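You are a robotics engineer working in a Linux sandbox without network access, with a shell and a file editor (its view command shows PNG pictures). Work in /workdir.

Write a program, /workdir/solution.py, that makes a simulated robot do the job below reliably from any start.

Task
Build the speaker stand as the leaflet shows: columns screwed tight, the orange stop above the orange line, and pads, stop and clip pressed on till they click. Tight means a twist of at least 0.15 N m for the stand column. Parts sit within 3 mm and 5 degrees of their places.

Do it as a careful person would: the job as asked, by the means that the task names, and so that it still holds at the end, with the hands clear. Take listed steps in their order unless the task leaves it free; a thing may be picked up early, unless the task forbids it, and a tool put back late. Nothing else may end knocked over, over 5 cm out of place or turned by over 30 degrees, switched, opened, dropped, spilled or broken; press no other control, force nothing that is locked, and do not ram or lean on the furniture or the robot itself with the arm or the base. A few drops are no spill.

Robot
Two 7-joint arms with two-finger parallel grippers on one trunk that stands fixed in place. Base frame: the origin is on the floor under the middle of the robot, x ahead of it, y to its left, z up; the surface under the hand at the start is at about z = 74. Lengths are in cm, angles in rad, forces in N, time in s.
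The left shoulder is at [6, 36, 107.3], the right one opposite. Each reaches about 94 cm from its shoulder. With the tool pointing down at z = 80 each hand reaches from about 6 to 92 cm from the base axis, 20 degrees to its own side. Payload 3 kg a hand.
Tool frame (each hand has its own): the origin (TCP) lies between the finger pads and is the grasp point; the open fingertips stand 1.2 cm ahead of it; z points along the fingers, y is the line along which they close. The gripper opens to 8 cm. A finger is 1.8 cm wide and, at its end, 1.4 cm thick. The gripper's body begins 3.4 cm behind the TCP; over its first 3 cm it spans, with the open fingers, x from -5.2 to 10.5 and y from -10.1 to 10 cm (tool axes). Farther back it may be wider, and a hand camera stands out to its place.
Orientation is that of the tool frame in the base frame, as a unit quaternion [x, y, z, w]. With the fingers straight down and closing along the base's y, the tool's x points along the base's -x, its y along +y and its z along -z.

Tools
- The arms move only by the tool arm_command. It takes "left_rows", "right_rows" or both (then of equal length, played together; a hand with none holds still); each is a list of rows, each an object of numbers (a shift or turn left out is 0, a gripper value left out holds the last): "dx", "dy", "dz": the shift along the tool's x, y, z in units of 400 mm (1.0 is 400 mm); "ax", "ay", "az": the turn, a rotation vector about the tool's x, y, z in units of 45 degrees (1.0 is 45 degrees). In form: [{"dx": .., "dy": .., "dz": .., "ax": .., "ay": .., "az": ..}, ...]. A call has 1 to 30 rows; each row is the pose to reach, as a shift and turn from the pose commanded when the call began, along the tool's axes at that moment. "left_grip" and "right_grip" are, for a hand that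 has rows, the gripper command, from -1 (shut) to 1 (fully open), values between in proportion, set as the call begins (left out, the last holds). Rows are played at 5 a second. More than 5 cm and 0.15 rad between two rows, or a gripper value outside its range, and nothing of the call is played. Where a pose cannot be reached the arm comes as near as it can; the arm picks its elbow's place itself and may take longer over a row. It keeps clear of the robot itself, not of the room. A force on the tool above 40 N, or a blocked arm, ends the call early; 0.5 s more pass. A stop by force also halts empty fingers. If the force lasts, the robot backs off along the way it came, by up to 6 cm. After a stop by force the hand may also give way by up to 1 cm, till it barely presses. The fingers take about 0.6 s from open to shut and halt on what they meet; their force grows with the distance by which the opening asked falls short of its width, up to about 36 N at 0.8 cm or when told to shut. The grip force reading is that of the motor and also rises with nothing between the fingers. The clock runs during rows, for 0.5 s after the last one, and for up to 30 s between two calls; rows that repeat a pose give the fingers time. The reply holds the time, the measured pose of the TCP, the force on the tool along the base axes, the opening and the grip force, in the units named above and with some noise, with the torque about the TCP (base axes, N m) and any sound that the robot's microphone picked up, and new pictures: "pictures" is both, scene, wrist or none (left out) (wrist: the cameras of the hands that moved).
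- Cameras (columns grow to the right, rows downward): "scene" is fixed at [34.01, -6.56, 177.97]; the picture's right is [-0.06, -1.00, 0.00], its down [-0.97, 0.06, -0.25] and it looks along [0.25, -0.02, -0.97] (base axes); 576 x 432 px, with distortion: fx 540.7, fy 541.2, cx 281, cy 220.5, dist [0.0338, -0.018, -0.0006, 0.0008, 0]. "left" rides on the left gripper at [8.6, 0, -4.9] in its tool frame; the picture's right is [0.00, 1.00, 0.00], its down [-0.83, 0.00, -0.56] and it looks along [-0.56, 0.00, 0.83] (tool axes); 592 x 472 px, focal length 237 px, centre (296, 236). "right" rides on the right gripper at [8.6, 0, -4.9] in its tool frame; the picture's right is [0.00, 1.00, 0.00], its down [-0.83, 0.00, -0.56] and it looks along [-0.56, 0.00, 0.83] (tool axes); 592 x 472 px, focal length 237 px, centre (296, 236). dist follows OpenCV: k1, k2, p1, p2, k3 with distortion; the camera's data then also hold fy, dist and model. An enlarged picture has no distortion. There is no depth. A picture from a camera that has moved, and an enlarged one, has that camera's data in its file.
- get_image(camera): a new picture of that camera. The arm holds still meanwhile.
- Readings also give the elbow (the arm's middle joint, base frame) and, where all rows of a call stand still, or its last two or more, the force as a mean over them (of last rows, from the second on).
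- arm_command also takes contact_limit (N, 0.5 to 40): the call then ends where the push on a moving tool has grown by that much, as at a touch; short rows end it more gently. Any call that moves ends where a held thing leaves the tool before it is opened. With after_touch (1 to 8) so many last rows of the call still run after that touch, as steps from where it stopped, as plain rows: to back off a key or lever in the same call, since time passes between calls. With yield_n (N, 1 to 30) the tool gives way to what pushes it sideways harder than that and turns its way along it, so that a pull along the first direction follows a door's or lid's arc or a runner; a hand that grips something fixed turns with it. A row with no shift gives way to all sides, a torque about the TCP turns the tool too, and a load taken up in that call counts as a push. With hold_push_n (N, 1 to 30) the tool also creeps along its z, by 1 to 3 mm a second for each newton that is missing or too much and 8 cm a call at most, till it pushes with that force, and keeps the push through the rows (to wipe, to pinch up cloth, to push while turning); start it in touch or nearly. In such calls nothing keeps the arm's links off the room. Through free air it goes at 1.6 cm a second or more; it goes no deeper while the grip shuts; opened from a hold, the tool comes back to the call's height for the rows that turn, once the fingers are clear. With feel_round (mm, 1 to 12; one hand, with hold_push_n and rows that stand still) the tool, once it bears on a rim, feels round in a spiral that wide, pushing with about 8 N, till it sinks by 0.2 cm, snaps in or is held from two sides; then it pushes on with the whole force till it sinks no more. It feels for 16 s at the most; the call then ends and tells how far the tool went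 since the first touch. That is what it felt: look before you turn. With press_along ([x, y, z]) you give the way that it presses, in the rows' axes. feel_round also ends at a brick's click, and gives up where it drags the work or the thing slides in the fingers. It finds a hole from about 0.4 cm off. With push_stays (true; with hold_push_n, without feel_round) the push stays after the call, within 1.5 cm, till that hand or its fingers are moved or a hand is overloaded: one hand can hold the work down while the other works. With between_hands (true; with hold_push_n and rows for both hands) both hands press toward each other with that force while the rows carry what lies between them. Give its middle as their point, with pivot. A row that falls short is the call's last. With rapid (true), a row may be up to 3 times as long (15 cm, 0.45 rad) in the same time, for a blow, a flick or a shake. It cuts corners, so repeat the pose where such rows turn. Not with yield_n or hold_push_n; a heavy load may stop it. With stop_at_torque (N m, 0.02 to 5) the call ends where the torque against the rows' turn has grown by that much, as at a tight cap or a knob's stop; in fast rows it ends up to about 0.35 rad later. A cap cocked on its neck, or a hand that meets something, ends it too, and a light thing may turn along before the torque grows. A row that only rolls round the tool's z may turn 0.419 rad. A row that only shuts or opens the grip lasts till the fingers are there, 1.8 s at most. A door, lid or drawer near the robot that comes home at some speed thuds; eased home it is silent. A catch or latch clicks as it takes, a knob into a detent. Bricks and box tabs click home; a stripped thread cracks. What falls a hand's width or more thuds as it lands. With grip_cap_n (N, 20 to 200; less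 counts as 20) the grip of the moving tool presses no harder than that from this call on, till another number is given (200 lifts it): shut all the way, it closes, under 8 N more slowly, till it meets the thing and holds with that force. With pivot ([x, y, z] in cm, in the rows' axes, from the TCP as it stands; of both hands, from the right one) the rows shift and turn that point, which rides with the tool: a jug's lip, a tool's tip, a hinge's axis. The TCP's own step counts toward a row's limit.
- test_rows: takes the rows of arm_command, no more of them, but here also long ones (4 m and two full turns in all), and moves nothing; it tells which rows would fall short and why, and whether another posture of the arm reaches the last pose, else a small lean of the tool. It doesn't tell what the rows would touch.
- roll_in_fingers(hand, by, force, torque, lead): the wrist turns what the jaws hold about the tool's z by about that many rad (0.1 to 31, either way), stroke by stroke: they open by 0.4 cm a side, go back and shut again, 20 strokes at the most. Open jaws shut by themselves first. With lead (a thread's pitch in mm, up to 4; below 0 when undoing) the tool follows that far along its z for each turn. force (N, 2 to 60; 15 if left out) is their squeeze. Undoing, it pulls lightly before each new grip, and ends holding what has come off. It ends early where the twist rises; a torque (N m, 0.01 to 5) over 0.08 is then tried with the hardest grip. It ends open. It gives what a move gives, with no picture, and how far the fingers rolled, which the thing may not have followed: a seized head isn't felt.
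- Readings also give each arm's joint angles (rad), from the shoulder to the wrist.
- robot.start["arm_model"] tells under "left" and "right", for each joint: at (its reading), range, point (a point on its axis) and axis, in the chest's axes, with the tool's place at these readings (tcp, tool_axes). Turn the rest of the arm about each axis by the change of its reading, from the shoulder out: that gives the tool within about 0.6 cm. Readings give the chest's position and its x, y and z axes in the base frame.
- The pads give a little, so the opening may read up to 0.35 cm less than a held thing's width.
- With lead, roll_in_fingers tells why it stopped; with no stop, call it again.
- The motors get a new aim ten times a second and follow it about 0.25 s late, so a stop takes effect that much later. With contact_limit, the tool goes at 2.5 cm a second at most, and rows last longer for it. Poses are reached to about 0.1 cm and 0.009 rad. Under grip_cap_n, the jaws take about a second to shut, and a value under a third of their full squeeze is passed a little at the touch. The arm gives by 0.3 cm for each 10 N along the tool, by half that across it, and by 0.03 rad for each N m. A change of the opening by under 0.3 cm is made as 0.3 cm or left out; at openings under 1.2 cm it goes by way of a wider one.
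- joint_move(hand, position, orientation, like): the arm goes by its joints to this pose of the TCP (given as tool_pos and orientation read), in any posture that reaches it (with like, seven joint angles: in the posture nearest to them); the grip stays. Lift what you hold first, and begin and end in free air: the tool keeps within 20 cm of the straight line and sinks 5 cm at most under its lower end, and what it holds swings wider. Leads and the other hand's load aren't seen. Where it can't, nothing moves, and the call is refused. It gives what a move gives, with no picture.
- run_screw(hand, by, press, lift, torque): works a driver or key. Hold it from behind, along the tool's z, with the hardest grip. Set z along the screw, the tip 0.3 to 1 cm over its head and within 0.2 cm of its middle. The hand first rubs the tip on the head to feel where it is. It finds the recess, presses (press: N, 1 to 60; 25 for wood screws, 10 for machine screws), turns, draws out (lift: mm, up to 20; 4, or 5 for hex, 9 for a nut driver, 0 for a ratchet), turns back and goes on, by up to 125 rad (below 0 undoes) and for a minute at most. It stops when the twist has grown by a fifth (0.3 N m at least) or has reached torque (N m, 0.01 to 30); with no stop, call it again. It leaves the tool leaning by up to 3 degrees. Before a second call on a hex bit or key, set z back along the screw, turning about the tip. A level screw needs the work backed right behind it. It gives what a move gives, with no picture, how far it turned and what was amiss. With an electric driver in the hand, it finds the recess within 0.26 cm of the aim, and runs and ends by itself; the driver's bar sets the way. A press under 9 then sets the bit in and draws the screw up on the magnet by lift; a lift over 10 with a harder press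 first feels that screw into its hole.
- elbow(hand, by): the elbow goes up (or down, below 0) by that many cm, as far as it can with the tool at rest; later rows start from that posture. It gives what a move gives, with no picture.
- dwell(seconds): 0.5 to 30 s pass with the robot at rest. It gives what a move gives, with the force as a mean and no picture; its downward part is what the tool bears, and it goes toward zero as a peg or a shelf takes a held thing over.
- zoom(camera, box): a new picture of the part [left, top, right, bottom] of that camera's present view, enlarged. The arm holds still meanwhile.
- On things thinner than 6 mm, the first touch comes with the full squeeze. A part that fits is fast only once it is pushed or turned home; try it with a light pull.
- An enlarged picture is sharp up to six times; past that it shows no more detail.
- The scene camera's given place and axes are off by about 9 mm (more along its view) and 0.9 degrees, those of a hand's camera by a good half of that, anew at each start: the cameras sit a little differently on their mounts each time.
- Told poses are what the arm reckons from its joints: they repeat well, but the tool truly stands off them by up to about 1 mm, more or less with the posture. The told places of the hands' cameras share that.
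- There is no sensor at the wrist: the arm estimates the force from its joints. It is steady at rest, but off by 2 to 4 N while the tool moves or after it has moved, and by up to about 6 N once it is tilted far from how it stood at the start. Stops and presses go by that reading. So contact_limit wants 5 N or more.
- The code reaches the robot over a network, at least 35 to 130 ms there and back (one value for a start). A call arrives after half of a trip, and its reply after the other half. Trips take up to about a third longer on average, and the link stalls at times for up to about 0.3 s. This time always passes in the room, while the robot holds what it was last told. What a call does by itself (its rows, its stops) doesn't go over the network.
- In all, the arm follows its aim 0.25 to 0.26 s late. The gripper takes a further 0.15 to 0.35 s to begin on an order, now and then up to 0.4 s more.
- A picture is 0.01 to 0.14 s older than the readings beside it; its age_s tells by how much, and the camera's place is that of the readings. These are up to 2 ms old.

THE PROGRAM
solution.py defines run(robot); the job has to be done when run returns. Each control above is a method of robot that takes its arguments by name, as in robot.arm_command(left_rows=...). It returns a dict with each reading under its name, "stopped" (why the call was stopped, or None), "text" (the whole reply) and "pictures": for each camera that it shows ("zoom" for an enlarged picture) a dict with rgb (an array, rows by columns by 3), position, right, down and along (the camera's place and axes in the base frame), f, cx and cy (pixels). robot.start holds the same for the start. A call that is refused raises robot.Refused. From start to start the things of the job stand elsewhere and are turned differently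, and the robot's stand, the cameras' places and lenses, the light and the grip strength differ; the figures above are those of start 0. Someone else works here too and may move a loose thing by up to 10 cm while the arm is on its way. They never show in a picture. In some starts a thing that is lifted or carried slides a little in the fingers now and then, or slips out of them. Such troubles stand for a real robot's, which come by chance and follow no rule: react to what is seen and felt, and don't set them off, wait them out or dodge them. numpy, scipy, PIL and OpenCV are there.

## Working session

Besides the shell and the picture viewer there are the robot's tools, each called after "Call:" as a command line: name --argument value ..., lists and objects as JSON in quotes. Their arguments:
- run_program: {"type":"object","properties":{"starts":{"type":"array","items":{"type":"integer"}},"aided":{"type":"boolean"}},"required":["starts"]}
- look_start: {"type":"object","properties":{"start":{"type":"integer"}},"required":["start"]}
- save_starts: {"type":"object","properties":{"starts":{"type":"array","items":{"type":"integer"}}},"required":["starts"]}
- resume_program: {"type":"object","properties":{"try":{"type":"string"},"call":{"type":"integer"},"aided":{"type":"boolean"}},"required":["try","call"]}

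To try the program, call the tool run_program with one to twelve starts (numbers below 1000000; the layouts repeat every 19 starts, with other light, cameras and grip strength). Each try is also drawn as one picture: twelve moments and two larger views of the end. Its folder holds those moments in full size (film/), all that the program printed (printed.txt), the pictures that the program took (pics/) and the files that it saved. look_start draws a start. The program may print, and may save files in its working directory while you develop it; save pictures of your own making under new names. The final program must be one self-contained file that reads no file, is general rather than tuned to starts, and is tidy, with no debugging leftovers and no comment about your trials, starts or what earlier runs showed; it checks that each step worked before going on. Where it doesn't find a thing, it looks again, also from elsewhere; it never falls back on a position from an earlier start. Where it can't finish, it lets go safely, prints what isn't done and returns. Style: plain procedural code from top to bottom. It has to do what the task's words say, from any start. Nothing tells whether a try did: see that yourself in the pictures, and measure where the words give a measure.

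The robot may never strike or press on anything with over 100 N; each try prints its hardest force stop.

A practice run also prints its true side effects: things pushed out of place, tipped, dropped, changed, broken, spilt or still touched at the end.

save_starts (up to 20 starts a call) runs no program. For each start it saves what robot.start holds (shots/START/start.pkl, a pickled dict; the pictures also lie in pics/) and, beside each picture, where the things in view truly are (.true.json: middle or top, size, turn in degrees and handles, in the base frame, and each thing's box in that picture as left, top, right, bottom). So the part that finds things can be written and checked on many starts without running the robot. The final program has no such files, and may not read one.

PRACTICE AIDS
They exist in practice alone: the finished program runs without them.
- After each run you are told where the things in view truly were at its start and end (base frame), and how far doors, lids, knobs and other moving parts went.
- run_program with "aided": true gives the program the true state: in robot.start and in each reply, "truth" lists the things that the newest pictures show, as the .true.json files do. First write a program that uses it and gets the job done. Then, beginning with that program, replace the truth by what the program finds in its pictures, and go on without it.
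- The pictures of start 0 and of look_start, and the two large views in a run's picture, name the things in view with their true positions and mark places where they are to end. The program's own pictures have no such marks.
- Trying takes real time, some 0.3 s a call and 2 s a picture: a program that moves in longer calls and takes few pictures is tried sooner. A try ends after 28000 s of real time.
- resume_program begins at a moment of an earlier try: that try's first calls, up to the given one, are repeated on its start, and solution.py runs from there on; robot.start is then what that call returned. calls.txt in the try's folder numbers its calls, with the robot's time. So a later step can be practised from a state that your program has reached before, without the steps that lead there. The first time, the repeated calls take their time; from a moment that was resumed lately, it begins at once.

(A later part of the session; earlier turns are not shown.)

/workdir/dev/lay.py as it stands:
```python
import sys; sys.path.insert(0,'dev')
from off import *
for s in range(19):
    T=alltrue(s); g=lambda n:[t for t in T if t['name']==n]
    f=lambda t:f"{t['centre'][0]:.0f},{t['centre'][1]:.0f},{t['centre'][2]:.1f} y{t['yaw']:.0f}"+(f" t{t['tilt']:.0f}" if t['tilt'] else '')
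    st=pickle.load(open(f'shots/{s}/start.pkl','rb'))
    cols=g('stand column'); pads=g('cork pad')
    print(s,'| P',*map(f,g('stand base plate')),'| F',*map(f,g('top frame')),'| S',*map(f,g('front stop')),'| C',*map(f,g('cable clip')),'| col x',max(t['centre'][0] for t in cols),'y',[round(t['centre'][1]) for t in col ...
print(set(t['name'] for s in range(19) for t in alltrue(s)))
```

```bash
cd /workdir && cat src/f_work.py
```

```text
# ---------------------------------------------------------------- taking and putting

SPARE_OPENING = 1.3


def grips_of(kind):
    """The ways to hold a part: the tool's place and axes in the part's axes, the width held, and a cost."""
    if kind == 'frame':
        return [(np.array([x, 0, 1.25]), down(yaw), 3.5, 0) for x in (-6.75, 6.75) for yaw in (np.pi / 2, -np.pi / 2)]
    hub, grips = Z * {'column': 5.9, 'stop': 1.6}.get(kind, SIZES[kind][2] / 2), []
    for across in (0 * Z, Z * np.pi / 2, X * np.pi / 2)[:{'clip': 3, 'stop': 2}.get(kind, 1)]:
        for axes in (turn(across) @ down(0, tilt) for tilt in YAWS):
            width, depth = np.abs(axes[:, 1]) @ SIZES[kind], 0.85 + 0.6 * np.prod(np.sort(np.abs(axes[:, 2]))[1:])
            for shallow in (0, 0.6) if kind == 'clip' else (0,):
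                grips.append((hub - axes[:, 2] * (depth + shallow), axes, width, 6 * shallow + 4 * (width > 5)))
    return grips


def ways_to_carry(arm, parts, goals, most_tilt, guards=()):
    """For each grip, the cheapest way for this arm to take one of the parts to one of the goals (place, axes, cost)."""
    kind, ways = parts[0]['kind'], []
    spins = [turn(Z * angle) for angle in (YAWS if kind in ROUND else (0,) if kind == 'frame' else (0, np.pi))]
    for at, grip, width, cost in grips_of(kind):
        def cost_at(place, axes, things):
            return effort(arm, place + axes @ at, axes @ grip, min(width + SPARE_OPENING, 8), things)

        take = min(((cost_at(part['place'], part['axes'] @ spin, all_but(part)), part, spin)
                    for part in parts for spin in spins), key=lambda option: option[0])
        if take[0] < np.inf:
            puts = [(extra + cost_at(place, axes @ spin, all_but(take[1]) + list(guards)), place, axes @ spin)
                    for place, axes, extra in goals for spin in spins if -(axes @ spin @ grip)[2, 2] > np.cos(most_tilt)]
            put = min(puts, key=lambda option: option[0], default=(np.inf, None, None))
            ways.append((cost + take[0] + put[0], arm, take[1], take[2], (at, grip, width), put[1], put[2]))
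    return ways


def pick(arm, part, spin, at, grip, width):
    """Takes a part with this grip, once two looks in a row agree on where it lies, and lifts it."""
    part['axes'] = part['axes'] @ spin
    park(other(arm))
    for attempt in range(5):
        travel(arm, part['place'] + part['axes'] @ at + 6 * Z, part['axes'] @ grip)
        if attempt == 0:
            set_fingers(arm, width + SPARE_OPENING)
        if locate(arm, part) < 0.15 and attempt:
            break
    place, axes = part['place'] + part['axes'] @ at, part['axes'] @ grip
    if effort(arm, place, axes, min(width + SPARE_OPENING, 8), all_but(part)) == np.inf:
        raise RuntimeError(f"there is no room for this grip on the {part['kind']}")
    move(arm, place + 3.3 * Z, axes)
    move(arm, place, axes, 0.3, contact_limit=10)
    set_fingers(arm, 0, 20 if part['kind'] == 'ring' else 200)
    if not -0.55 < arm['opening'] - width < 0.25:
        part['seen'] = False
        SHUNNED.append((arm['name'], place, axes))
        raise RuntimeError(f"the fingers did not get hold of the {part['kind']}")
    arm.update(width=arm['opening'], origin=(part['place'], part['axes']), clicked=False)
    note_load(arm, part)
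    rise(arm, 2.5)


def tool_for(arm, place, axes, height=0.0):
    """The pose of the tool that brings its load this height above a pose."""
    axes = axes @ arm['lie'].T
    return place - axes @ arm['offset'] + Z * height, axes


def let_go(arm):
    arm['load'] = None
    set_fingers(arm, arm['width'] + SPARE_OPENING)
    rise(arm, 6)


def set_down(arm, place, axes):
    """Puts the load down at a pose; where it has come to rest has to be seen afresh."""
    part = arm['load']
    travel(arm, *tool_for(arm, place, axes, 2.5))
    slide(arm, *tool_for(arm, place, axes, -0.3), 0.15, contact_limit=6)
    part['seen'] = False
    let_go(arm)


def restand(parts, near):
    """Puts a part that cannot go straight to its seat on a free spot: upright, or else lying toward the robot."""
    kind, goals = parts[0]['kind'], []
    spots = [known('plate')[0]['place']] + [tray['place'] + tray['axes'] @ spot for tray in known('column tray', 'frame tray')
                                            for spot in lattice((-6, 0, 6), (-9, -3, 3, 9), 0.4)]
    room = lattice(*[np.linspace(-1, 1, 7) * (max(SIZES[kind]) / 2 + 2)] * 2, 0.7)
    spots = [spot for spot in spots if gaps(spot + room, all_but(parts[0])).min() > 0.5]
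    for spot in sorted(spots, key=lambda spot: np.linalg.norm(spot - near))[:3]:
        for yaw in YAWS:
            tips = [(X * np.pi / 2, 20), (X * (np.pi / 2 + 0.26), 20)]
            tips += [(X * 0.26, 0), (Y * 0.26, 0)][:0 if kind == 'column' else 1 if kind in ROUND else 2]
            for tip, cost in tips:
                axes = turn(Z * yaw) @ turn(tip)
                cost += 0.2 * np.linalg.norm(spot - near) + 6 * (1 + axes[0, 2]) * (cost > 0)
                goals.append((spot + resting(kind, axes), axes, cost))
    ways = [way for arm in ARMS for way in ways_to_carry(arm, parts[:1], goals, 1.1)]
    arm, part, spin, grip, place, axes = cheapest(ways, f'take the {kind}')
    pick(arm, part, spin, *grip)
    set_down(arm, place, axes)


# ---------------------------------------------------------------- seating and fastening

def seat_place(base, seat):
    return base['place'] + base['axes'] @ seat


def height_in_seat(part, base, seat):
    """How high a part stands over its seat; infinite if it stands beside the seat or askew."""
    offset, axes = (part['place'] - base['place']) @ base['axes'] - seat, base['axes'].T @ part['axes']
    square = part['kind'] in ROUND or (axes[0, 0] if part['kind'] == 'frame' else abs(axes[0, 0])) > np.cos(0.1)
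    return offset[2] if np.linalg.norm(offset[:2]) < 0.35 and axes[2, 2] > np.cos(0.08) and square else np.inf


def is_engaged(part, base, seat):
    return height_in_seat(part, base, seat) < ENTRY[part['kind']] - (0.15 if part['kind'] == 'column' else 0.3)


def fingertip_poses(arm, point, yaws, tilts, things):
    """Poses, with their costs, in which the shut fingers touch a point from above."""
    options = []
    for axes in (down(yaw, tilt) for yaw in yaws for tilt in tilts):
        place = point - axes @ [0.6 * np.sign(-axes[2, 0].round(2)), 0, 1.2]
        options.append((effort(arm, place + 0.7 * Z, axes, 0, things), dict(kind='hand', place=place, axes=axes)))
    return options


def guard_for(arm, frame, seat):
    """The pose in which this arm holds the frame down on its own side, leaning away from the other arm's work."""
    side = np.sign(frame['axes'][1, 0]) * arm['side']
    point = seat_place(frame, np.array([6.6 * side, -1.5 * np.sign(seat[1]), 0.6]))
    yaws = heading(-side * frame['axes'][:, 0]) + np.linspace(-0.9, 0.9, 7)
    options = fingertip_poses(arm, point, yaws, (-0.3, -0.4, -0.5), THINGS)
    return cheapest([(cost + 8 * (pose['axes'][:, 2] @ frame['axes'][:, 0]) * side, pose) for cost, pose in options],
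                    'hold the frame down')[0]


def bear_down(arm, pose, force, **options):
    """Sets the shut fingertips down gently at a pose and presses straight down."""
    travel(arm, pose['place'] + 3 * Z, pose['axes'])
    set_fingers(arm, 0)
    move(arm, pose['place'] + 1.2 * Z, pose['axes'])
    slide(arm, pose['place'] - 0.4 * Z, pose['axes'], 0.15, contact_limit=6)
    play(arm, [{}] * 12, hold_push_n=force, press_along=(-arm['axes'][2]).tolist(), **options)
    if abs(arm['place'][2] - pose['place'][2]) > 0.8:
        raise RuntimeError('the fingertips do not bear where they should')


def hold_frame(arm, base, seat):
    if base['kind'] == 'frame':
        bear_down(arm, guard_for(arm, base, seat), 14, push_stays=True)


def release_frame(arm, base):
    if base['kind'] == 'frame':
        rise(arm, 5)


def insert(arm, base, seat, spin):
    """Lines the load up over its seat by sight, feels it in and presses it home."""
    part = arm['load']
    entry, force = ENTRY[part['kind']], 29 if part['kind'] in CLICKING else 8

    def over_seat(height):
        return tool_for(arm, seat_place(base, seat), base['axes'] @ spin, height)

    locate_load(arm)
    travel(arm, *over_seat(entry + 3))
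    locate(arm, base)
    hold_frame(other(arm), base, seat)
    for _ in range(3):
        for _ in range(3):
            move(arm, *over_seat(entry + 1))
            locate_load(arm)
            locate(arm, base)
            if np.linalg.norm(over_seat(entry + 1)[0] - arm['place']) < 0.3:
                break
        move(arm, *over_seat(entry + 0.4), 0.5, slack=0.05)
        slide(arm, *over_seat(0.4 if part['kind'] == 'column' else 0), 0.15, contact_limit=6)
        if part['kind'] in CLICKING or not is_engaged(part, base, seat) or part['kind'] != 'column':
            play(arm, [{}] * 5, hold_push_n=force, feel_round=4, press_along=(-arm['axes'][2]).tolist())
        if not arm['clicked']:
            locate_load(arm)
            locate(arm, base)
        if arm['clicked'] or is_engaged(part, base, seat):
            part['fast'] = arm['clicked']
            let_go(arm)
            return release_frame(other(arm), base)
        rise(arm, 1.2)
    raise RuntimeError(f"the {part['kind']} does not go into its seat")


def push_home(part, base, seat):
    """Presses a part that sits loosely in its seat with the fingertips."""
    top, options = part['place'] + Z * SIZES[part['kind']][2], []
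    for arm in ARMS:
        guards = [guard_for(other(arm), base, seat)] if base['kind'] == 'frame' else []
        options += [(cost, arm, pose) for cost, pose in fingertip_poses(arm, top, YAWS, (0, 0.25, 0.5), THINGS + guards)]
    arm, pose = cheapest(options, f"press the {part['kind']}")
    park(other(arm))
    travel(arm, pose['place'] + 3 * Z, pose['axes'])
    hold_frame(other(arm), base, seat)
    arm['clicked'] = False
    bear_down(arm, pose, 30 if part['kind'] in CLICKING else 8)
    part['fast'] = arm['clicked']
    rise(arm, 6)
    release_frame(other(arm), base)
    return arm


def screw(column, plate, seat):
    """Turns a column that stands in its insert till the twist is a good deal more than the 0.15 N m asked for."""
    def grasp():
        return seat_place(plate, seat) + Z * (6.75 + np.clip(column['place'][2] - plate['place'][2], 0, 0.55))

    arm, axes = cheapest([(effort(arm, grasp(), down(yaw), 4, all_but(column))
                           + 0.03 * np.linalg.norm(arm['place'] - grasp()), arm, down(yaw))
                          for arm in ARMS for yaw in YAWS], 'turn the column')
    park(other(arm))
    travel(arm, grasp() + 6 * Z, axes)
    set_fingers(arm, 4)
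    locate(arm, plate)
    move(arm, grasp() + 4 * Z, axes)
    move(arm, grasp(), axes, 0.3, contact_limit=10)
    move(arm, grasp(), axes, 0.3, slack=0.06)
    for _ in range(2):
        reply = take_readings(arm['robot'].roll_in_fingers(hand=arm['name'], by=31, force=15, torque=0.22, lead=1.25))
        column['fast'] = 'torque asked for' in reply['text']
        if reply['stopped']:
            break
    set_fingers(arm, 4)
    rise(arm, 6)
    return arm


def bring(parts, base, seat):
    """Takes one of the loose parts to the seat and gives the part and the arm; or only stands one up, and gives None."""
    kind, ways = parts[0]['kind'], []
    for arm in ARMS:
        guards = [guard_for(other(arm), base, seat)] if base['kind'] == 'frame' else []
        goal = seat_place(base, seat) + Z * 0.5 * (kind == 'column'), base['axes'], 0
        ways += ways_to_carry(arm, parts, [goal], 1.35 if kind == 'column' else 0.6, guards)
    if min((way[0] for way in ways), default=np.inf) == np.inf:
        restand(parts, seat_place(base, seat))
        return None, None
    arm, part, spin, grip, _, axes = cheapest(ways, f'take the {kind}')
    seat_spin = base['axes'].T @ axes
    pick(arm, part, spin, *grip)
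    insert(arm, base, seat, seat_spin)
    return part, arm


# ---------------------------------------------------------------- the job

def reshape(kind, shape):
    SHAPES[kind], CREASES[kind] = shape, creases(shape)


def find_missing(*kinds):
    """Looks again for things that have gone from their places: there first, then all over the work area."""
    for kind in kinds:
        last = [thing['place'] for thing in known(kind) if not thing['seen'] and thing['place'][2] > 0]
        elsewhere = [thing['place'] for thing in known('plate', 'column tray', 'frame tray') if thing['seen']]
        find(kind, last + elsewhere, 15, toppled=True)
        if not any(thing['seen'] for thing in known(kind)):
            raise LookupError(f'the {kind} is nowhere to be seen')


def recover():
    """Puts back what is held and takes both hands up from the work."""
    for arm in sorted(ARMS, key=lambda arm: not arm['load']):
        try:
            if arm['load']:
                rise(arm, 2.5)
                park(other(arm)) if other(arm)['place'][2] > 90 else rise(other(arm), 6)
                set_down(arm, *arm['origin'])
        except RuntimeError as trouble:
            print(trouble)
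        if arm['load']:
            slide(arm, np.r_[arm['place'][:2], TABLE], arm['axes'], 0.2, contact_limit=6)
            arm['load']['seen'] = False
            let_go(arm)
        elif arm['place'][2] < 92:
            if arm['opening'] > 0.2:
                set_fingers(arm, arm['opening'] + 1)
            rise(arm, 6)


def mount(kind, base, seat):
    """Does one step of the leaflet, and goes on trying till a look shows that the part is home."""
    for _ in range(12):
        try:
            find_missing('plate', base['kind'], kind)
            parts = [part for part in known(kind) if part['seen']]
            part = next((part for part in parts if is_engaged(part, base, seat)), None)
            if part is None or kind == 'frame':
                part, arm = bring(parts, base, seat)
            else:
                arm = screw(part, base, seat) if kind == 'column' else push_home(part, base, seat)
            if part is None:
                continue
            if part['fast']:
                part.update(place=seat_place(base, seat))
            locate(arm, base)
            locate(arm, part, rise=0.3)
            if height_in_seat(part, base, seat) < 0.25 and (part['fast'] or kind in ('ring', 'frame')):
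                if kind != 'frame':
                    THINGS[:] = all_but(part)
                    reshape(base['kind'], SHAPES[base['kind']] + [(role, is_round, middle + seat, half)
                                                                  for role, is_round, middle, half in SHAPES[kind]])
                return
        except RuntimeError as trouble:
            print(f'Trying again: {trouble}.')
            recover()
    raise LookupError(f'the {kind} would not go home')


def survey():
    """Finds the plate, calibrates both cameras on it, and finds the trays, the parts and what stands near them."""
    left, right = ARMS
    plate, leaflet = known('plate')[0], known('leaflet')[0]
    for arm in (right, left):
        for _ in range(3):
            try:
                find('plate', [np.array([58.0, y, TABLE]) for y in (-12, 12, -36)], 22, [arm])
                if plate['seen']:
                    find('leaflet', [plate['place'] + 14 * X], 16, [arm])
                    calibrate(arm, plate)
                    break
            except RuntimeError as trouble:
                print(f'Trying again: {trouble}.')
        else:
            raise LookupError('the base plate could not be measured')
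        leaflet['seen'] = arm is left
        tray = known('column tray' if arm is left else 'frame tray')[0]
        beside = plate['place'] + 27 * Y * arm['side']
        find(tray['kind'], [beside], 12, [arm])
        for kind in ('ring', 'pad', 'column') if arm is left else ('frame', 'stop', 'basket', 'clip'):
            middle = tray['place'] if tray['seen'] else beside
            find(kind, [middle + 20 * (X - Y) if kind == 'basket' else middle], 15, [arm])


def wake(robot):
    """Sets up the arms from the first readings, and the list of things that are yet to be found."""
    start = robot.start
    for kind, shape in BARE_SHAPES.items():
        reshape(kind, shape)
    THINGS[:] = [dict(kind=kind, place=np.zeros(3), axes=np.eye(3), seen=False, fast=False)
                 for kind in FOUND for _ in range(4 if kind in ROUND else 1)]
    ARMS[:] = [dict(kind='hand', name=name, side=side, robot=robot, load=None, clicked=False, trim=np.zeros(6),
                    shoulder=np.array([6, 36 * side, start['chest position'][2]])) for name, side in (('left', 1), ('right', -1))]
    SHUNNED.clear()
    take_readings(start)
    for arm in ARMS:
        arm['first view'] = view_of(arm, start['pictures'][arm['name']])


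def run(robot):
    wake(robot)
    plate, frame = known('plate')[0], known('frame')[0]
    steps = ([('clip', plate, CLIP_SEAT)] + [('column', plate, insert) for insert in INSERTS]
             + [('ring', plate, insert + 7 * Z) for insert in INSERTS] + [('frame', plate, FRAME_SEAT)]
             + [('pad', frame, stud) for stud in STUDS] + [('stop', frame, STOP_SEAT)])
    try:
        survey()
        order = [kind for kind, _, _ in steps]
        steps.sort(key=lambda step: (order.index(step[0]), -np.linalg.norm(seat_place(plate, step[2]) - ARMS[0]['shoulder'])))
        while steps:
            mount(*steps[0])
            steps.pop(0)
        print('The speaker stand is built.')
    except (LookupError, RuntimeError, robot.Refused) as trouble:
        print(f"Stopped because {trouble}. Not done: {', '.join(kind for kind, _, _ in steps)}.")
        recover()
    for arm in ARMS:
        try:
            park(arm)
        except RuntimeError as trouble:
            print(trouble)
```

```bash
cd /workdir && cat build.sh dev/appendix.py dev/limit1.py dev/ol.py dev/ed.py; python3 dev/lay.py 2>/dev/null | head -60
```

```text
#!/bin/bash
cd /workdir
if [ "$1" = final ]; then cat src/*.py > solution.py; else cat src/*.py dev/appendix.py $1 > solution.py; fi
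python3 -m py_compile solution.py && wc -l solution.py


# ================= development appendix
import builtins, pickle, time, traceback
_F=open('out.txt','w'); _D=dict(clock=0,truth=[],n=0,views=[],t0=time.time(),calls=0)
_NAMES={'stand base plate':'plate','top frame':'frame','stand column':'column','damper ring':'ring','cork pad':'pad','front stop':'stop','cable clip':'clip'}
_MID={'plate':-0.3,'frame':0.7,'column':4.25,'ring':0.7,'pad':0.7,'stop':1.3,'clip':1.4}
def _log(*a): builtins.print(f"{_D['clock']:6.1f} #{_D['calls']}",*a,file=_F,flush=True)
def print(*a): _log('PRINT',*a); builtins.print(f"[{_D['clock']:.0f}]",*a)
def _r(v,n=2): return np.round(v,n).tolist()
def _err(t):
    ts=[x for x in _D['truth'] if _NAMES.get(x['name'])==t['kind']]
    if not ts: return ''
    c=t['place']+t['axes'][:,2]*_MID[t['kind']]; x=min(ts,key=lambda x:np.linalg.norm(c-x['centre']))
    y='' if t['kind'] in ROUND else f" dyaw {np.degrees(wrap(heading(t['axes'][:,0])-np.radians(x['yaw']),np.pi if t['kind'] in SIZES else 2*np.pi)):.1f}"
    return f"err {_r(c-x['centre'])}{y} tilt {np.degrees(np.arccos(min(1,t['axes'][2,2]))):.1f}/{x['tilt']}"
def _yt(axes): return f"yaw {np.degrees(wrap(heading(axes[:,1])-np.pi/2)):.0f} tilt {np.arctan2(axes[2,0],-axes[2,2]):.2f}"
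class _Robot:
    def __init__(s,r): s.r=r; s.start=r.start; s.Refused=r.Refused
    def __getattr__(s,name):
        def f(**k):
            r=getattr(s.r,name)(**k); _D['clock']=r.get('clock',_D['clock']); _D['calls']+=1
            if name=='zoom': _D['truth']=r.get('truth',[]); _D['rgb']=r['pictures']['zoom']['rgb']; return r
            h=k.get('hand') or ('left' if 'left_rows' in k else 'right')
            ex=[l.split('; the comm')[0].split('hand): ')[-1][:150] for l in r['text'].split('\n') if not l.startswith(('left_','right_','chest','clock')) and 'joints allow' not in l]
            opt={a:b for a,b in k.items() if not a.endswith('_rows') and a not in('press_along','hand')}
            _log('      .',h[0],len(k.get(h+'_rows',[])),opt or '',r[h+'_tool_pos'],_yt(Rotation.from_quat(r[h+'_orientation']).as_matrix()),'F',r[h+'_contact_force'],'o',r[h+'_opening'],ex or '')
            return r
        return f
def _wrap(name,after=None,before=None):
    f=globals()[name]
    def g(*a,**k):
        if before: before(*a,**k)
        try: r=f(*a,**k)
        except Exception:
            if after and name in('locate','locate_load'): after(None,*a,**k)
            raise
        if after: after(r,*a,**k)
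        return r
    globals()[name]=g
def _keep(view,tag,things):
    v={k:x for k,x in view.items() if k not in('image','screens')}
    v.update(jpg=cv2.imencode('.jpg',_D['rgb'],[1,95])[1],tag=tag,clock=_D['clock'],truth=_D['truth'],screens=[{k:t[k] for k in('kind','place','axes')} for t in view['screens']],
             things=[{k:t.get(k) for k in('kind','place','axes','share')} for t in things],shapes={k:SHAPES[k] for k in('plate','frame')},world=[dict(t) for t in THINGS])
    _D['views'].append(v); return len(_D['views'])-1
def _look(r,*a,**k): _D['view']=r
_wrap('look',_look)
def _recheck(r,view,t,*a,**k): _log('   see',t['kind'],f"v{_keep(view,'see',[r,t])} share {r['share']:.2f} moved {_r(r['place']-t['place'])}",_err(r))
_wrap('recheck',_recheck)
def _scan(r,view,kind,middle,reach,toppled):
    top=[]
    for t in sorted(r,key=lambda t:-t['share']):
        if t['share']>0.2 and all(np.linalg.norm(middle_of(t)-middle_of(o))>1 for o in top): top.append(t)
    top=top[:6 if kind in ROUND else 3]
    _log('  scan',kind,f"v{_keep(view,'scan',top)} n={len(r)}",' | '.join(f"{t['share']:.2f} {_r(t['place'],1)} {_err(t)}" for t in top))
    _D['views'][-1]['args']=(kind,middle,reach,toppled)
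_wrap('scan',_scan)
def _fit(r,view,kind,place,axes,*a,**k):
    _D.setdefault('fits',[]).append(r[2])
    if kind=='pegs': _log('   pegs',f"v{_keep(view,'pegs',[dict(kind=kind,place=r[0],axes=r[1],share=r[2])])} {r[2]:.2f}")
_wrap('fit',_fit)
def _load0(arm): _D['prior']=dict(arm['load'])
def _load(r,arm):
    t=arm['load']; _log('   held',t['kind'],f"v{_keep(_D['view'],'held',[t,_D['prior']])} shares {_r(_D['fits'][-4:])} moved {_r((t['place']-_D['prior']['place'])@arm['axes'])} offset {_r(arm['offset'])}",_err(t))
_wrap('locate_load',_load,_load0)
def _cal(r,arm,plate): _log('CAL',arm['name'],_r(arm['trim'][:3]),_r(np.degrees(arm['trim'][3:])),_err(plate))
_wrap('calibrate',_cal)
_wrap('mount',lambda r,kind,base,seat:_log('DONE',kind),lambda kind,base,seat:_log('MOUNT',kind,_r(seat_place(base,seat),1),f"real {time.time()-_D['t0']:.0f} cpu {time.process_time():.0f}"))
def _cheap(r,options,what):
    if what.startswith(('take','press','turn','hold')): _log('  plan',what,f"{min(o[0] for o in options):.1f}",*([r[0]['name'],_r(r[1]['place'],1),_yt(r[1]['axes']@r[2]@r[3][1]),'->',_yt(r[5]@r[3][1]),'w',r[3][2]] if what.startswith('take') else []))
_wrap('cheapest',_cheap)
def _eng(r,part,base,seat):
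    o=(part['place']-base['place'])@base['axes']-seat
    if np.linalg.norm(o)<3: _log('   seat',part['kind'],_r(o),f"tilt {np.degrees(np.arccos(min(1,(base['axes'].T@part['axes'])[2,2]))):.1f}",r==np.inf and 'OFF' or '')
_wrap('height_in_seat',_eng)
_run=run
def run(robot):
    try: _run(_Robot(robot))
    except BaseException: print(traceback.format_exc())
    finally: pickle.dump(_D['views'],open('views.pkl','wb')); _log('END',f"real {time.time()-_D['t0']:.0f} cpu {time.process_time():.0f}")
_mount=mount
def mount(kind,base,seat):
    if kind!='clip' and len(known('column'))<4: raise LookupError('dev limit')
    _mount(kind,base,seat)
"""offline helpers: load the program's functions and a run's saved views"""
import sys,glob,pickle,time; sys.path.insert(0,'/workdir/dev')
from show import mont
for _f in sorted(glob.glob('/workdir/src/*.py')): exec(compile(open(_f).read(),_f,'exec'))
for _k,_s in BARE_SHAPES.items(): reshape(_k,_s)
def views(run): return pickle.load(open(glob.glob(f'/workdir/runs/{run}')[0]+'/views.pkl','rb'))
def use(v):
    for k,s in v['shapes'].items():
        if len(SHAPES[k])!=len(s): reshape(k,s)
    THINGS[:]=[dict(t) for t in v['world']]
    ARMS[:]=[dict(kind='hand',name=n,side=s,load=None,place=np.array([40.,50*s,100]),axes=down(0),opening=8,shoulder=np.array([6,36*s,107.3])) for n,s in (('left',1),('right',-1))]
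    rgb=cv2.imdecode(v['jpg'],1)
    return dict(v,rgb=rgb,image=np.log(rgb.astype(np.float32)+25))
def draw(view,t,img,col=(0,255,0),sc=1):
    P,px,n=edges_in(view,t['kind'],t['place'],t['axes']); ok=unhidden(view,P)
    for s in view['screens']:
        if s['kind']!=t['kind'] and (s['kind'],t['kind'])!=('frame','pegs') and len(P):
            l=(np.vstack([P,view['eye']])-s['place'])@s['axes']; ok&=~blocked(SHAPES[s['kind']],l[:-1],l[-1],0.6)
    for (u,v),o in zip(px,ok):
        if abs(u)<3000 and abs(v)<3000: cv2.circle(img,(int(((u+0.5)*sc-0.5)*16),int(((v+0.5)*sc-0.5)*16)),18 if o else 8,col if o else (255,0,255),-1,cv2.LINE_AA,4)
def sheet(items,name,cols=3,sc=1.0):
    ims=[];labs=[];C={}
    for run,i in items:
        if run not in C: C[run]=views(run)
        v=use(C[run][i]); im=v['rgb'].copy()
        for t in (v['things'] if v['tag']=='scan' else v['things'][:1]): draw(v,t,im)
        ims.append(im); labs.append(f"{run} v{i} {v['tag']} "+' '.join(f"{t['kind']} {t['share'] or 0:.2f}" for t in v['things'][:1]))
    mont(ims,cols,f'/workdir/pics/{name}.png',sc,labs)
def yt(axes): return f"yaw {np.degrees(wrap(heading(axes[:,1])-np.pi/2)):.0f} tilt {np.arctan2(axes[2,0],-axes[2,2]):.2f}"
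if __name__=='__main__':
    items=[];run=None
    for a in sys.argv[4:]:
        if '_' in a: run=a
        else: items.append((run,int(a)))
    sheet(items,sys.argv[1],int(sys.argv[2]),float(sys.argv[3]))
import glob
def rep(old,new,count=1):
    hits=[f for f in sorted(glob.glob('/workdir/src/*.py')) if old in open(f).read()]
    assert len(hits)==1 and (count==0 or open(hits[0]).read().count(old)==count),(hits,old[:70])
    s=open(hits[0]).read(); open(hits[0],'w').write(s.replace(old,new))
def func(name,new):
    import re
    hits=[f for f in sorted(glob.glob('/workdir/src/*.py')) if f'\ndef {name}(' in open(f).read()]
    assert len(hits)==1,(name,hits)
    s=open(hits[0]).read(); i=s.index(f'\ndef {name}(')+1; m=re.search(r'\n\n\n(?=\S)',s[i:]); j=i+m.start() if m else len(s.rstrip('\n'))
    open(hits[0],'w').write(s[:i]+new.strip('\n')+s[j:] if new.strip() else s[:i]+s[j:].lstrip('\n'))
0 | P 71,-12,75.1 y70 | F 66,-40,76.5 y-90 | S 81,-34,75.7 y-90 | C 76,-51,75.2 y80 t90 | col x 77.5 y [26, 20, 14, 8] pad x 58.2 | L [ 62.  25. 100.] R [ 49. -26. 102.]
1 | P 45,-23,75.1 y88 | F 49,-50,76.5 y-83 | S 63,-43,75.7 y-83 | C 64,-49,75.2 y89 t90 | col x 63.9 y [16, 11, 5, -1] pad x 44.1 | L [ 49.  16. 104.] R [ 57. -38. 103.]
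2 | P 66,-11,75.1 y103 | F 59,-49,76.3 y-165 t2 | S 76,-36,75.7 y-92 | C 75,-51,75.2 y-67 t90 | col x 71.8 y [24, 18, 12, 6] pad x 52.9 | L [ 48.  17. 101.] R [ 52. -18. 101.]
3 | P 63,-2,75.1 y67 | F 59,-31,76.4 y142 t2 | S 76,-24,75.7 y-90 | C 75,-36,75.2 y47 t90 | col x 74.8 y [35, 29, 23, 17] pad x 56.2 | L [ 51.  26. 101.] R [ 55. -15.  99.]
4 | P 53,-11,75.1 y-93 | F 51,-41,76.5 y-19 | S 66,-35,75.7 y-93 | C 65,-45,75.2 y-79 t90 | col x 62.3 y [23, 17, 11, 5] pad x 43.1 | L [ 50.  22. 100.] R [ 48. -20. 100.]
5 | P 50,-15,75.1 y-79 | F 45,-48,76.5 y102 | S 61,-41,75.7 y-91 | C 59,-53,75.2 y70 t90 | col x 59.0 y [20, 14, 8, 2] pad x 40.5 | L [ 56.  16. 106.] R [ 49. -22. 104.]
6 | P 50,-13,75.1 y-82 | F 42,-49,76.4 y136 t2 | S 59,-34,75.7 y-85 | C 60,-40,75.2 y-161 t90 | col x 59.5 y [24, 18, 12, 6] pad x 40.5 | L [ 65.  20. 100.] R [ 50. -20. 105.]
7 | P 56,-12,75.1 y72 | F 51,-40,76.5 y-90 | S 66,-34,75.7 y-90 | C 68,-44,75.2 y-12 t90 | col x 61.8 y [26, 20, 14, 8] pad x 42.8 | L [ 57.  21. 107.] R [ 58. -28. 101.]
8 | P 67,-17,75.1 y-110 | F 64,-46,76.5 y177 | S 80,-39,75.7 y-91 | C 80,-52,75.2 y110 t90 | col x 77.4 y [19, 13, 7, 1] pad x 58.8 | L [ 50.  22. 108.] R [ 59. -24. 100.]
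9 | P 70,-20,75.1 y-85 | F 61,-53,76.4 y-97 t2 | S 80,-41,75.7 y-92 | C 80,-52,75.8 y-92 | col x 76.5 y [19, 13, 7, 1] pad x 57.6 | L [ 59.  23. 108.] R [ 49. -21.  99.]
10 | P 57,-16,75.1 y-86 | F 50,-46,76.5 y-90 | S 65,-41,75.7 y-90 | C 63,-51,75.2 y-125 t90 | col x 61.8 y [21, 15, 9, 3] pad x 43.2 | L [ 54.  20. 109.] R [ 57. -31. 106.]
11 | P 57,-11,75.1 y-72 | F 54,-40,76.5 y-88 | S 69,-35,75.7 y-88 | C 70,-49,75.2 y-169 t90 | col x 68.2 y [25, 19, 13, 7] pad x 48.8 | L [ 59.  32. 100.] R [ 62. -29. 103.]
12 | P 49,-9,75.1 y-83 | F 46,-49,76.3 y-105 t3 | S 64,-36,75.7 y-93 | C 63,-51,75.2 y-64 t90 | col x 63.4 y [26, 20, 14, 8] pad x 44.5 | L [ 58.  31. 107.] R [ 54. -17. 100.]
13 | P 60,-19,75.1 y89 | F 56,-52,76.3 y166 t2 | S 75,-38,75.7 y-87 | C 77,-48,75.2 y146 t90 | col x 72.4 y [20, 14, 8, 2] pad x 53.9 | L [ 54.  24. 100.] R [ 48. -27.  99.]
14 | P 54,-6,75.1 y-85 | F 50,-36,76.5 y85 | S 64,-28,75.7 y-86 | C 65,-39,75.8 y-86 | col x 63.4 y [29, 23, 17, 11] pad x 43.0 | L [ 45.  27. 101.] R [ 61. -19. 102.]
15 | P 53,-7,75.1 y-74 | F 50,-37,76.5 y67 | S 65,-30,75.7 y-92 | C 65,-38,75.2 y141 t90 | col x 63.7 y [30, 24, 18, 12] pad x 44.3 | L [ 48.  23. 109.] R [ 53. -22. 104.]
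16 | P 64,-6,75.1 y-83 | F 61,-34,76.4 y156 t3 | S 80,-29,75.7 y-92 | C 79,-39,75.2 y-145 t90 | col x 78.4 y [30, 24, 18, 12] pad x 59.8 | L [ 57.  30. 104.] R [ 63. -15. 106.]
17 | P 49,-2,75.1 y-118 | F 50,-31,76.5 y-109 | S 66,-24,75.7 y-90 | C 65,-40,75.2 y-151 t90 | col x 64.5 y [34, 28, 22, 16] pad x 45.7 | L [ 51.  35. 101.] R [ 57. -18. 103.]
18 | P 65,-21,75.1 y-98 | F 59,-55,76.5 y-94 | S 74,-46,75.7 y-88 | C 73,-55,75.2 y137 t90 | col x 72.2 y [15, 9, 3, -3] pad x 53.2 | L [53. 10. 98.] R [ 61. -30. 105.]
{'cable clip', 'damper ring', 'stand column', 'front stop', 'top frame', 'stand base plate', 'cork pad'}
```

```bash
cd /workdir && ls runs | tail -20; grep -v '      \.' runs/014_start8/out.txt | cut -c1-220 | sed -n 1,200p | tail -75
```

```text
007_start14
008_start14
009_start13
009_start8
010_start18
010_start2
010_start22
010_start31
010_start35
010_start42
010_start6
010_start9
011_start14
012_start14
013_start2
013_start9
014_start2
014_start6
014_start8
014_start9
   6.5 #5   scan plate v0 n=1 0.67 [66.9, -16.7, 75.2] err [-0.07, 0.46, -0.15] dyaw -0.2 tilt 0.7/0
  16.8 #7   scan leaflet v1 n=1 0.57 [89.3, -14.7, 73.9] 
  37.9 #25 CAL right [0.76, 0.1, -0.63] [0.38, -0.0, 0.2] err [0.03, -0.04, -0.01] dyaw -0.5 tilt 0.0/0
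  47.3 #29   scan frame tray v2 n=1 0.64 [69.3, -44.4, 73.8] 
  50.7 #32   scan frame v3 n=1 0.69 [64.5, -46.1, 75.8] err [-0.03, -0.15, 0.01] dyaw -0.2 tilt 0.0/0
  50.7 #33    pegs v4 0.85
  50.7 #34    pegs v5 0.01
  50.7 #35   scan stop v6 n=7 0.90 [80.6, -39.5, 74.2] err [0.2, -0.11, -0.24] dyaw -0.3 tilt 0.2/0 | 0.50 [82.1, -39.5, 74.2] err [1.68, -0.11, -0.24] dyaw -0.1 tilt 0.8/0 | 0.49 [80.7, -37.8, 74.2] err [0.25, 1.62, -0.
  57.1 #38   scan basket v7 n=1 0.49 [92.8, -72.8, 74.0] 
  60.4 #41   scan clip v8 n=50 0.74 [78.5, -53.0, 75.0] err [0.34, -0.26, -0.23] dyaw -0.3 tilt 90.0/90 | 0.49 [60.1, -51.5, 76.4] err [-19.45, 0.82, 2.61] dyaw -23.6 tilt 0.1/90 | 0.42 [60.8, -39.4, 74.2] err [-18.74, 1
  86.9 #47   scan leaflet v9 n=1 0.53 [87.6, -14.9, 73.9] 
 113.4 #65 CAL left [0.42, -0.27, -1.51] [-0.4, 0.63, 0.57] err [0.08, 0.08, -0.02] dyaw -1.0 tilt 0.0/0
 122.0 #69   scan column tray v10 n=1 0.62 [67.8, 10.0, 73.8] 
 124.8 #72   scan ring v11 n=8 0.84 [68.1, 19.0, 74.2] err [0.29, 0.11, -0.18] tilt 0.1/0 | 0.82 [68.0, 13.0, 74.2] err [0.23, 0.06, -0.18] tilt 0.1/0 | 0.81 [68.0, 6.9, 74.2] err [0.08, 0.01, -0.18] tilt 0.0/0 | 0.78 [6
 124.8 #73   scan pad v12 n=23 0.81 [58.8, 7.0, 74.2] err [-0.07, 0.1, -0.16] tilt 0.0/0 | 0.75 [58.8, 1.0, 74.2] err [-0.1, 0.06, -0.16] tilt 0.0/0 | 0.74 [58.9, 19.1, 74.2] err [0.1, 0.19, -0.15] tilt 0.1/0 | 0.66 [58.
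 124.8 #74   scan column v13 n=24 0.79 [77.5, 6.8, 75.2] err [0.08, -0.16, -0.14] tilt 0.1/0 | 0.77 [77.6, 18.9, 75.2] err [0.28, -0.08, -0.13] tilt 0.2/0 | 0.74 [77.5, 12.9, 75.2] err [0.23, -0.11, -0.14] tilt 0.2/0 | 0
 124.8 #74 MOUNT clip [74.7, -20.1, 75.4] real 141 cpu 41
 124.8 #74   plan take the clip 31.2 right [78.5, -53.0, 75.0] yaw -70 tilt -0.00 -> yaw 90 tilt -0.00 w 2.8000000000000003
 141.3 #80    see clip v14 share 0.87 moved [-0.23, 0.12, 0.07] err [0.11, -0.15, -0.16] dyaw -0.4 tilt 90.0/90
 142.1 #82    see clip v15 share 0.91 moved [0.01, 0.03, 0.02] err [0.12, -0.12, -0.14] dyaw -0.6 tilt 90.0/90
 168.7 #96   scan clip v16 n=61 0.92 [68.6, -17.4, 76.2] err [0.03, -0.09, -0.01] dyaw 0.9 tilt 90.0/90 | 0.65 [58.1, -16.9, 76.7] err [-8.6, 1.73, 0.5] dyaw -59.2 tilt 89.9/90 | 0.53 [56.4, -17.7, 75.3] err [-10.37, 0.9
 168.7 #96    see clip v17 share 0.92 moved [0.13, -0.26, 0.11] err [0.04, -0.09, -0.03] dyaw 0.5 tilt 90.1/90
 168.7 #96   plan take the clip 18.4 right [68.6, -17.4, 76.2] yaw -179 tilt 1.05 -> yaw -21 tilt -0.52 w 2.6000000000000005
 198.3 #101    see clip v18 share 0.93 moved [-0.02, 0.07, 0.01] err [0.02, -0.01, -0.02] dyaw 0.3 tilt 90.0/90
 199.2 #103    see clip v19 share 0.94 moved [0.01, 0.02, 0.0] err [0.02, 0.01, -0.02] dyaw 0.3 tilt 90.0/90
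 205.2 #107 PRINT Trying again: the right hand did not get to its place.
 207.9 #109   plan take the clip 28.1 right [68.6, -17.3, 76.2] yaw -180 tilt 1.05 -> yaw -21 tilt -0.52 w 2.6000000000000005
 210.6 #113    see clip v20 share 0.92 moved [0.01, -0.03, -0.0] err [0.03, -0.03, -0.02] dyaw 0.3 tilt 90.0/90
 211.4 #115    see clip v21 share 0.95 moved [-0.0, -0.02, -0.0] err [0.03, -0.04, -0.02] dyaw 0.2 tilt 90.0/90
 217.6 #119 PRINT Trying again: the right hand did not get to its place.
 220.4 #121   plan take the clip 38.2 right [68.6, -17.3, 76.2] yaw -180 tilt 1.05 -> yaw -21 tilt -0.52 w 2.6000000000000005
 223.0 #125    see clip v22 share 0.92 moved [0.01, 0.03, -0.0] err [0.03, -0.01, -0.02] dyaw 0.3 tilt 90.0/90
 223.8 #127    see clip v23 share 0.93 moved [-0.02, 0.01, -0.0] err [0.02, 0.0, -0.03] dyaw 0.4 tilt 90.0/90
 229.7 #131 PRINT Trying again: the right hand did not get to its place.
 232.4 #133   plan take the clip 48.3 right [68.6, -17.3, 76.2] yaw -180 tilt 1.05 -> yaw -21 tilt -0.52 w 2.6000000000000005
 235.2 #137    see clip v24 share 0.93 moved [0.02, -0.02, 0.0] err [0.04, -0.01, -0.02] dyaw 0.3 tilt 89.9/90
 236.0 #139    see clip v25 share 0.94 moved [-0.02, 0.01, 0.0] err [0.02, -0.0, -0.02] dyaw 0.2 tilt 89.9/90
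 242.3 #143 PRINT Trying again: the right hand did not get to its place.
 244.8 #145   plan take the clip 58.1 right [68.6, -17.3, 76.2] yaw -180 tilt 1.05 -> yaw -21 tilt -0.52 w 2.6000000000000005
 247.6 #149    see clip v26 share 0.91 moved [0.02, 0.01, -0.01] err [0.03, -0.0, -0.02] dyaw 0.5 tilt 89.9/90
 248.4 #151    see clip v27 share 0.92 moved [-0.01, -0.01, -0.01] err [0.02, -0.0, -0.03] dyaw 0.4 tilt 89.9/90
 254.4 #155 PRINT Trying again: the right hand did not get to its place.
 257.1 #157   plan take the clip 68.3 right [68.6, -17.3, 76.2] yaw -180 tilt 1.05 -> yaw -21 tilt -0.52 w 2.6000000000000005
 259.8 #161    see clip v28 share 0.91 moved [-0.01, -0.02, -0.01] err [0.01, -0.02, -0.04] dyaw 0.3 tilt 89.9/90
 260.6 #163    see clip v29 share 0.93 moved [0.0, -0.0, 0.0] err [0.02, -0.02, -0.04] dyaw 0.4 tilt 89.9/90
 266.8 #167 PRINT Trying again: the right hand did not get to its place.
 269.2 #169   plan take the clip 78.4 right [68.6, -17.3, 76.2] yaw -180 tilt 1.04 -> yaw -21 tilt -0.52 w 2.6000000000000005
 271.8 #173    see clip v30 share 0.94 moved [-0.02, 0.0, 0.01] err [0.0, -0.02, -0.03] dyaw 0.3 tilt 89.8/90
 272.7 #175    see clip v31 share 0.93 moved [-0.0, 0.01, -0.0] err [0.0, -0.02, -0.03] dyaw 0.4 tilt 89.8/90
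 278.8 #179 PRINT Trying again: the right hand did not get to its place.
 281.4 #181   plan take the clip 88.2 right [68.6, -17.3, 76.2] yaw -180 tilt 1.04 -> yaw -21 tilt -0.52 w 2.6000000000000005
 284.0 #185    see clip v32 share 0.93 moved [0.02, -0.0, 0.0] err [0.02, -0.01, -0.03] dyaw 0.2 tilt 89.8/90
 284.8 #187    see clip v33 share 0.94 moved [-0.0, 0.02, 0.0] err [0.02, 0.01, -0.03] dyaw 0.2 tilt 89.8/90
 290.7 #191 PRINT Trying again: the right hand did not get to its place.
 293.2 #193   plan take the clip 98.1 right [68.6, -17.3, 76.2] yaw -180 tilt 1.04 -> yaw -21 tilt -0.52 w 2.6000000000000005
 295.9 #197    see clip v34 share 0.93 moved [0.01, -0.01, 0.0] err [0.04, -0.01, -0.02] dyaw 0.5 tilt 89.7/90
 296.9 #199    see clip v35 share 0.93 moved [-0.02, 0.02, 0.0] err [0.02, 0.02, -0.02] dyaw 0.3 tilt 89.7/90
 303.2 #203 PRINT Trying again: the right hand did not get to its place.
 305.7 #205   plan take the clip 108.0 right [68.6, -17.3, 76.2] yaw -180 tilt 1.04 -> yaw -21 tilt -0.52 w 2.6000000000000005
 308.6 #209    see clip v36 share 0.91 moved [-0.01, -0.01, -0.01] err [0.01, 0.0, -0.03] dyaw 0.4 tilt 89.7/90
 309.4 #211    see clip v37 share 0.94 moved [0.01, -0.0, -0.0] err [0.02, -0.0, -0.03] dyaw 0.5 tilt 89.7/90
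 315.6 #215 PRINT Trying again: the right hand did not get to its place.
 318.7 #217   plan take the clip 118.1 right [68.6, -17.3, 76.2] yaw -180 tilt 1.04 -> yaw -21 tilt -0.52 w 2.6000000000000005
 321.4 #221    see clip v38 share 0.92 moved [0.0, -0.01, -0.0] err [0.02, -0.02, -0.03] dyaw 0.4 tilt 89.7/90
 322.2 #223    see clip v39 share 0.92 moved [0.0, 0.0, -0.0] err [0.02, -0.02, -0.03] dyaw 0.4 tilt 89.7/90
 328.9 #227 PRINT Trying again: the right hand did not get to its place.
 331.9 #229 PRINT Stopped because the clip would not go home. Not done: clip, column, column, column, column, ring, ring, ring, ring, frame, pad, pad, pad, pad, stop.
 344.3 #234 END real 347 cpu 64
```

```bash
cd /workdir && grep -n -A45 'MOUNT clip' runs/014_start8/out.txt | cut -c1-240 | head -80
```

```text
65: 124.8 #74 MOUNT clip [74.7, -20.1, 75.4] real 141 cpu 41
66- 124.8 #74   plan take the clip 31.2 right [78.5, -53.0, 75.0] yaw -70 tilt -0.00 -> yaw 90 tilt -0.00 w 2.8000000000000003
67- 134.1 #75       . l 16  [39.97, 49.94, 100.63] yaw -0 tilt -0.00 F [1.0, 0.9, -0.4] o 7.99 
68- 134.8 #76       . l 1  [40.01, 50.05, 99.93] yaw -0 tilt 0.00 F [1.5, 1.2, 0.1] o 7.99 
69- 138.2 #77       . r 14  [79.92, -52.52, 100.17] yaw -70 tilt -0.00 F [-0.5, 1.0, -0.4] o 7.99 
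70- 140.2 #78       . r 7  [79.83, -52.52, 81.82] yaw -70 tilt -0.00 F [-0.1, 2.3, -0.6] o 7.99 
71- 141.3 #79       . r 1 {'grip_cap_n': 200, 'right_grip': 0.025000000000000133} [79.8, -52.51, 81.74] yaw -70 tilt -0.00 F [-0.5, 1.0, -0.3] o 4.11 
72- 141.3 #80    see clip v14 share 0.87 moved [-0.23, 0.12, 0.07] err [0.11, -0.15, -0.16] dyaw -0.4 tilt 90.0/90
73- 142.1 #81       . r 1  [79.6, -52.51, 81.98] yaw -70 tilt -0.00 F [0.7, 1.2, 0.5] o 4.11 
74- 142.1 #82    see clip v15 share 0.91 moved [0.01, 0.03, 0.02] err [0.12, -0.12, -0.14] dyaw -0.6 tilt 90.0/90
75- 143.1 #83       . r 1  [79.66, -52.37, 79.14] yaw -71 tilt -0.00 F [1.3, 2.3, -0.4] o 4.11 
76- 145.8 #84       . r 11 {'contact_limit': 10} [79.54, -52.45, 75.92] yaw -70 tilt -0.00 F [-0.3, 0.7, -0.9] o 4.11 
77- 147.0 #85       . r 1 {'grip_cap_n': 200, 'right_grip': -1.0} [79.55, -52.46, 75.93] yaw -70 tilt -0.00 F [-0.2, 0.6, -0.8] o 2.75 
78- 148.1 #86       . r 2  [79.61, -52.47, 78.37] yaw -70 tilt -0.00 F [1.7, 0.8, -1.3] o 2.75 
79- 149.0 #87       . r 1  [79.59, -52.46, 81.14] yaw -70 tilt -0.00 F [1.3, 0.8, 0.9] o 2.75 
80- 154.0 #88       . r 22  [67.11, -17.11, 80.91] yaw 90 tilt 0.01 F [0.2, 0.4, 1.5] o 2.75 
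81- 154.7 #89       . r 1  [67.08, -17.09, 79.55] yaw 90 tilt -0.00 F [0.3, 0.9, 0.4] o 2.75 
82- 159.1 #90       . r 19 {'contact_limit': 6} [67.18, -17.11, 76.93] yaw 90 tilt -0.00 F [0.2, 1.0, 3.6] o 2.75 
83- 160.6 #91       . r 1 {'grip_cap_n': 200, 'right_grip': 0.012499999999999956} [67.18, -17.11, 76.93] yaw 90 tilt 0.00 F [0.7, 1.4, -0.9] o 4.08 
84- 162.2 #92       . r 5  [67.16, -17.06, 82.7] yaw 90 tilt 0.01 F [0.3, 2.6, -1.2] o 4.08 
85- 164.7 #93       . r 7  [67.2, -17.1, 101.26] yaw 90 tilt 0.01 F [0.7, 1.9, -1.3] o 4.08 
86- 167.4 #94       . r 11  [66.65, -17.41, 101.15] yaw 17 tilt 0.14 F [0.4, 1.7, -0.8] o 4.08 
87- 168.7 #95       . r 1 {'grip_cap_n': 200, 'right_grip': 1.0} [66.66, -17.43, 101.14] yaw 17 tilt 0.15 F [0.0, 0.7, -1.4] o 7.96 
88- 168.7 #96   scan clip v16 n=61 0.92 [68.6, -17.4, 76.2] err [0.03, -0.09, -0.01] dyaw 0.9 tilt 90.0/90 | 0.65 [58.1, -16.9, 76.7] err [-8.6, 1.73, 0.5] dyaw -59.2 tilt 89.9/90 | 0.53 [56.4, -17.7, 75.3] err [-10.37, 0.94, -0.9] dyaw 60.
89- 168.7 #96    see clip v17 share 0.92 moved [0.13, -0.26, 0.11] err [0.04, -0.09, -0.03] dyaw 0.5 tilt 90.1/90
90- 168.7 #96   plan take the clip 18.4 right [68.6, -17.4, 76.2] yaw -179 tilt 1.05 -> yaw -21 tilt -0.52 w 2.6000000000000005
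91- 193.3 #97       . r 23  [65.96, -17.44, 101.13] yaw 147 tilt 0.86 F [-0.9, -0.6, -1.6] o 7.96 
92- 195.1 #98       . r 6  [65.74, -17.32, 101.13] yaw -179 tilt 1.05 F [0.1, 1.9, 0.2] o 7.96 
93- 197.2 #99       . r 7  [65.67, -17.43, 83.07] yaw -180 tilt 1.05 F [-0.5, 1.8, -0.2] o 7.96 
94- 198.3 #100       . r 1 {'grip_cap_n': 200, 'right_grip': -0.02499999999999991} [65.66, -17.45, 83.06] yaw -180 tilt 1.04 F [-0.6, 1.5, -0.3] o 3.98 
95- 198.3 #101    see clip v18 share 0.93 moved [-0.02, 0.07, 0.01] err [0.02, -0.01, -0.02] dyaw 0.3 tilt 90.0/90
96- 199.2 #102       . r 1  [65.77, -17.34, 83.06] yaw -180 tilt 1.04 F [-1.8, 0.8, -0.9] o 3.98 
97- 199.2 #103    see clip v19 share 0.94 moved [0.01, 0.02, 0.0] err [0.02, 0.01, -0.02] dyaw 0.3 tilt 90.0/90
98- 200.0 #104       . r 1  [65.69, -17.32, 80.4] yaw -180 tilt 1.05 F [-0.5, 1.3, 0.5] o 3.98 
99- 203.0 #105       . r 12 {'contact_limit': 10} [65.74, -17.28, 77.6] yaw -180 tilt 1.04 F [-0.4, 2.5, 0.5] o 3.98 ['the force on the tool changed by as much as was asked']
100- 204.1 #106       . r 2 {'contact_limit': 10} [65.74, -17.29, 77.63] yaw -180 tilt 1.04 F [0.4, 1.8, -0.2] o 3.98 ['the force on the tool changed by as much as was asked']
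101- 205.2 #107       . r 2 {'contact_limit': 10} [65.74, -17.31, 77.6] yaw -180 tilt 1.04 F [-0.7, 0.9, -2.2] o 3.98 ['the force on the tool changed by as much as was asked']
102- 205.2 #107 PRINT Trying again: the right hand did not get to its place.
103- 206.4 #108       . r 1 {'grip_cap_n': 200, 'right_grip': 0.2450000000000001} [65.75, -17.3, 77.65] yaw -180 tilt 1.05 F [-0.8, 1.3, -0.5] o 4.96 
104- 207.9 #109       . r 5  [65.69, -17.26, 83.53] yaw -180 tilt 1.05 F [0.0, -0.2, -1.0] o 4.96 
105- 207.9 #109   plan take the clip 28.1 right [68.6, -17.3, 76.2] yaw -180 tilt 1.05 -> yaw -21 tilt -0.52 w 2.6000000000000005
106- 208.7 #110       . r 1  [65.82, -17.36, 83.67] yaw -180 tilt 1.05 F [-1.8, 1.0, -0.9] o 4.96 
107- 209.5 #111       . r 1  [65.67, -17.24, 82.97] yaw -180 tilt 1.05 F [-0.6, -0.1, -0.9] o 4.96 
108- 210.6 #112       . r 1 {'grip_cap_n': 200, 'right_grip': -0.02499999999999991} [65.66, -17.27, 82.97] yaw -180 tilt 1.05 F [0.5, 0.5, -0.7] o 3.88 
109- 210.6 #113    see clip v20 share 0.92 moved [0.01, -0.03, -0.0] err [0.03, -0.03, -0.02] dyaw 0.3 tilt 90.0/90
110- 211.4 #114       . r 1  [65.79, -17.41, 83.08] yaw -180 tilt 1.04 F [-0.8, 0.4, -0.7] o 3.88 
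```

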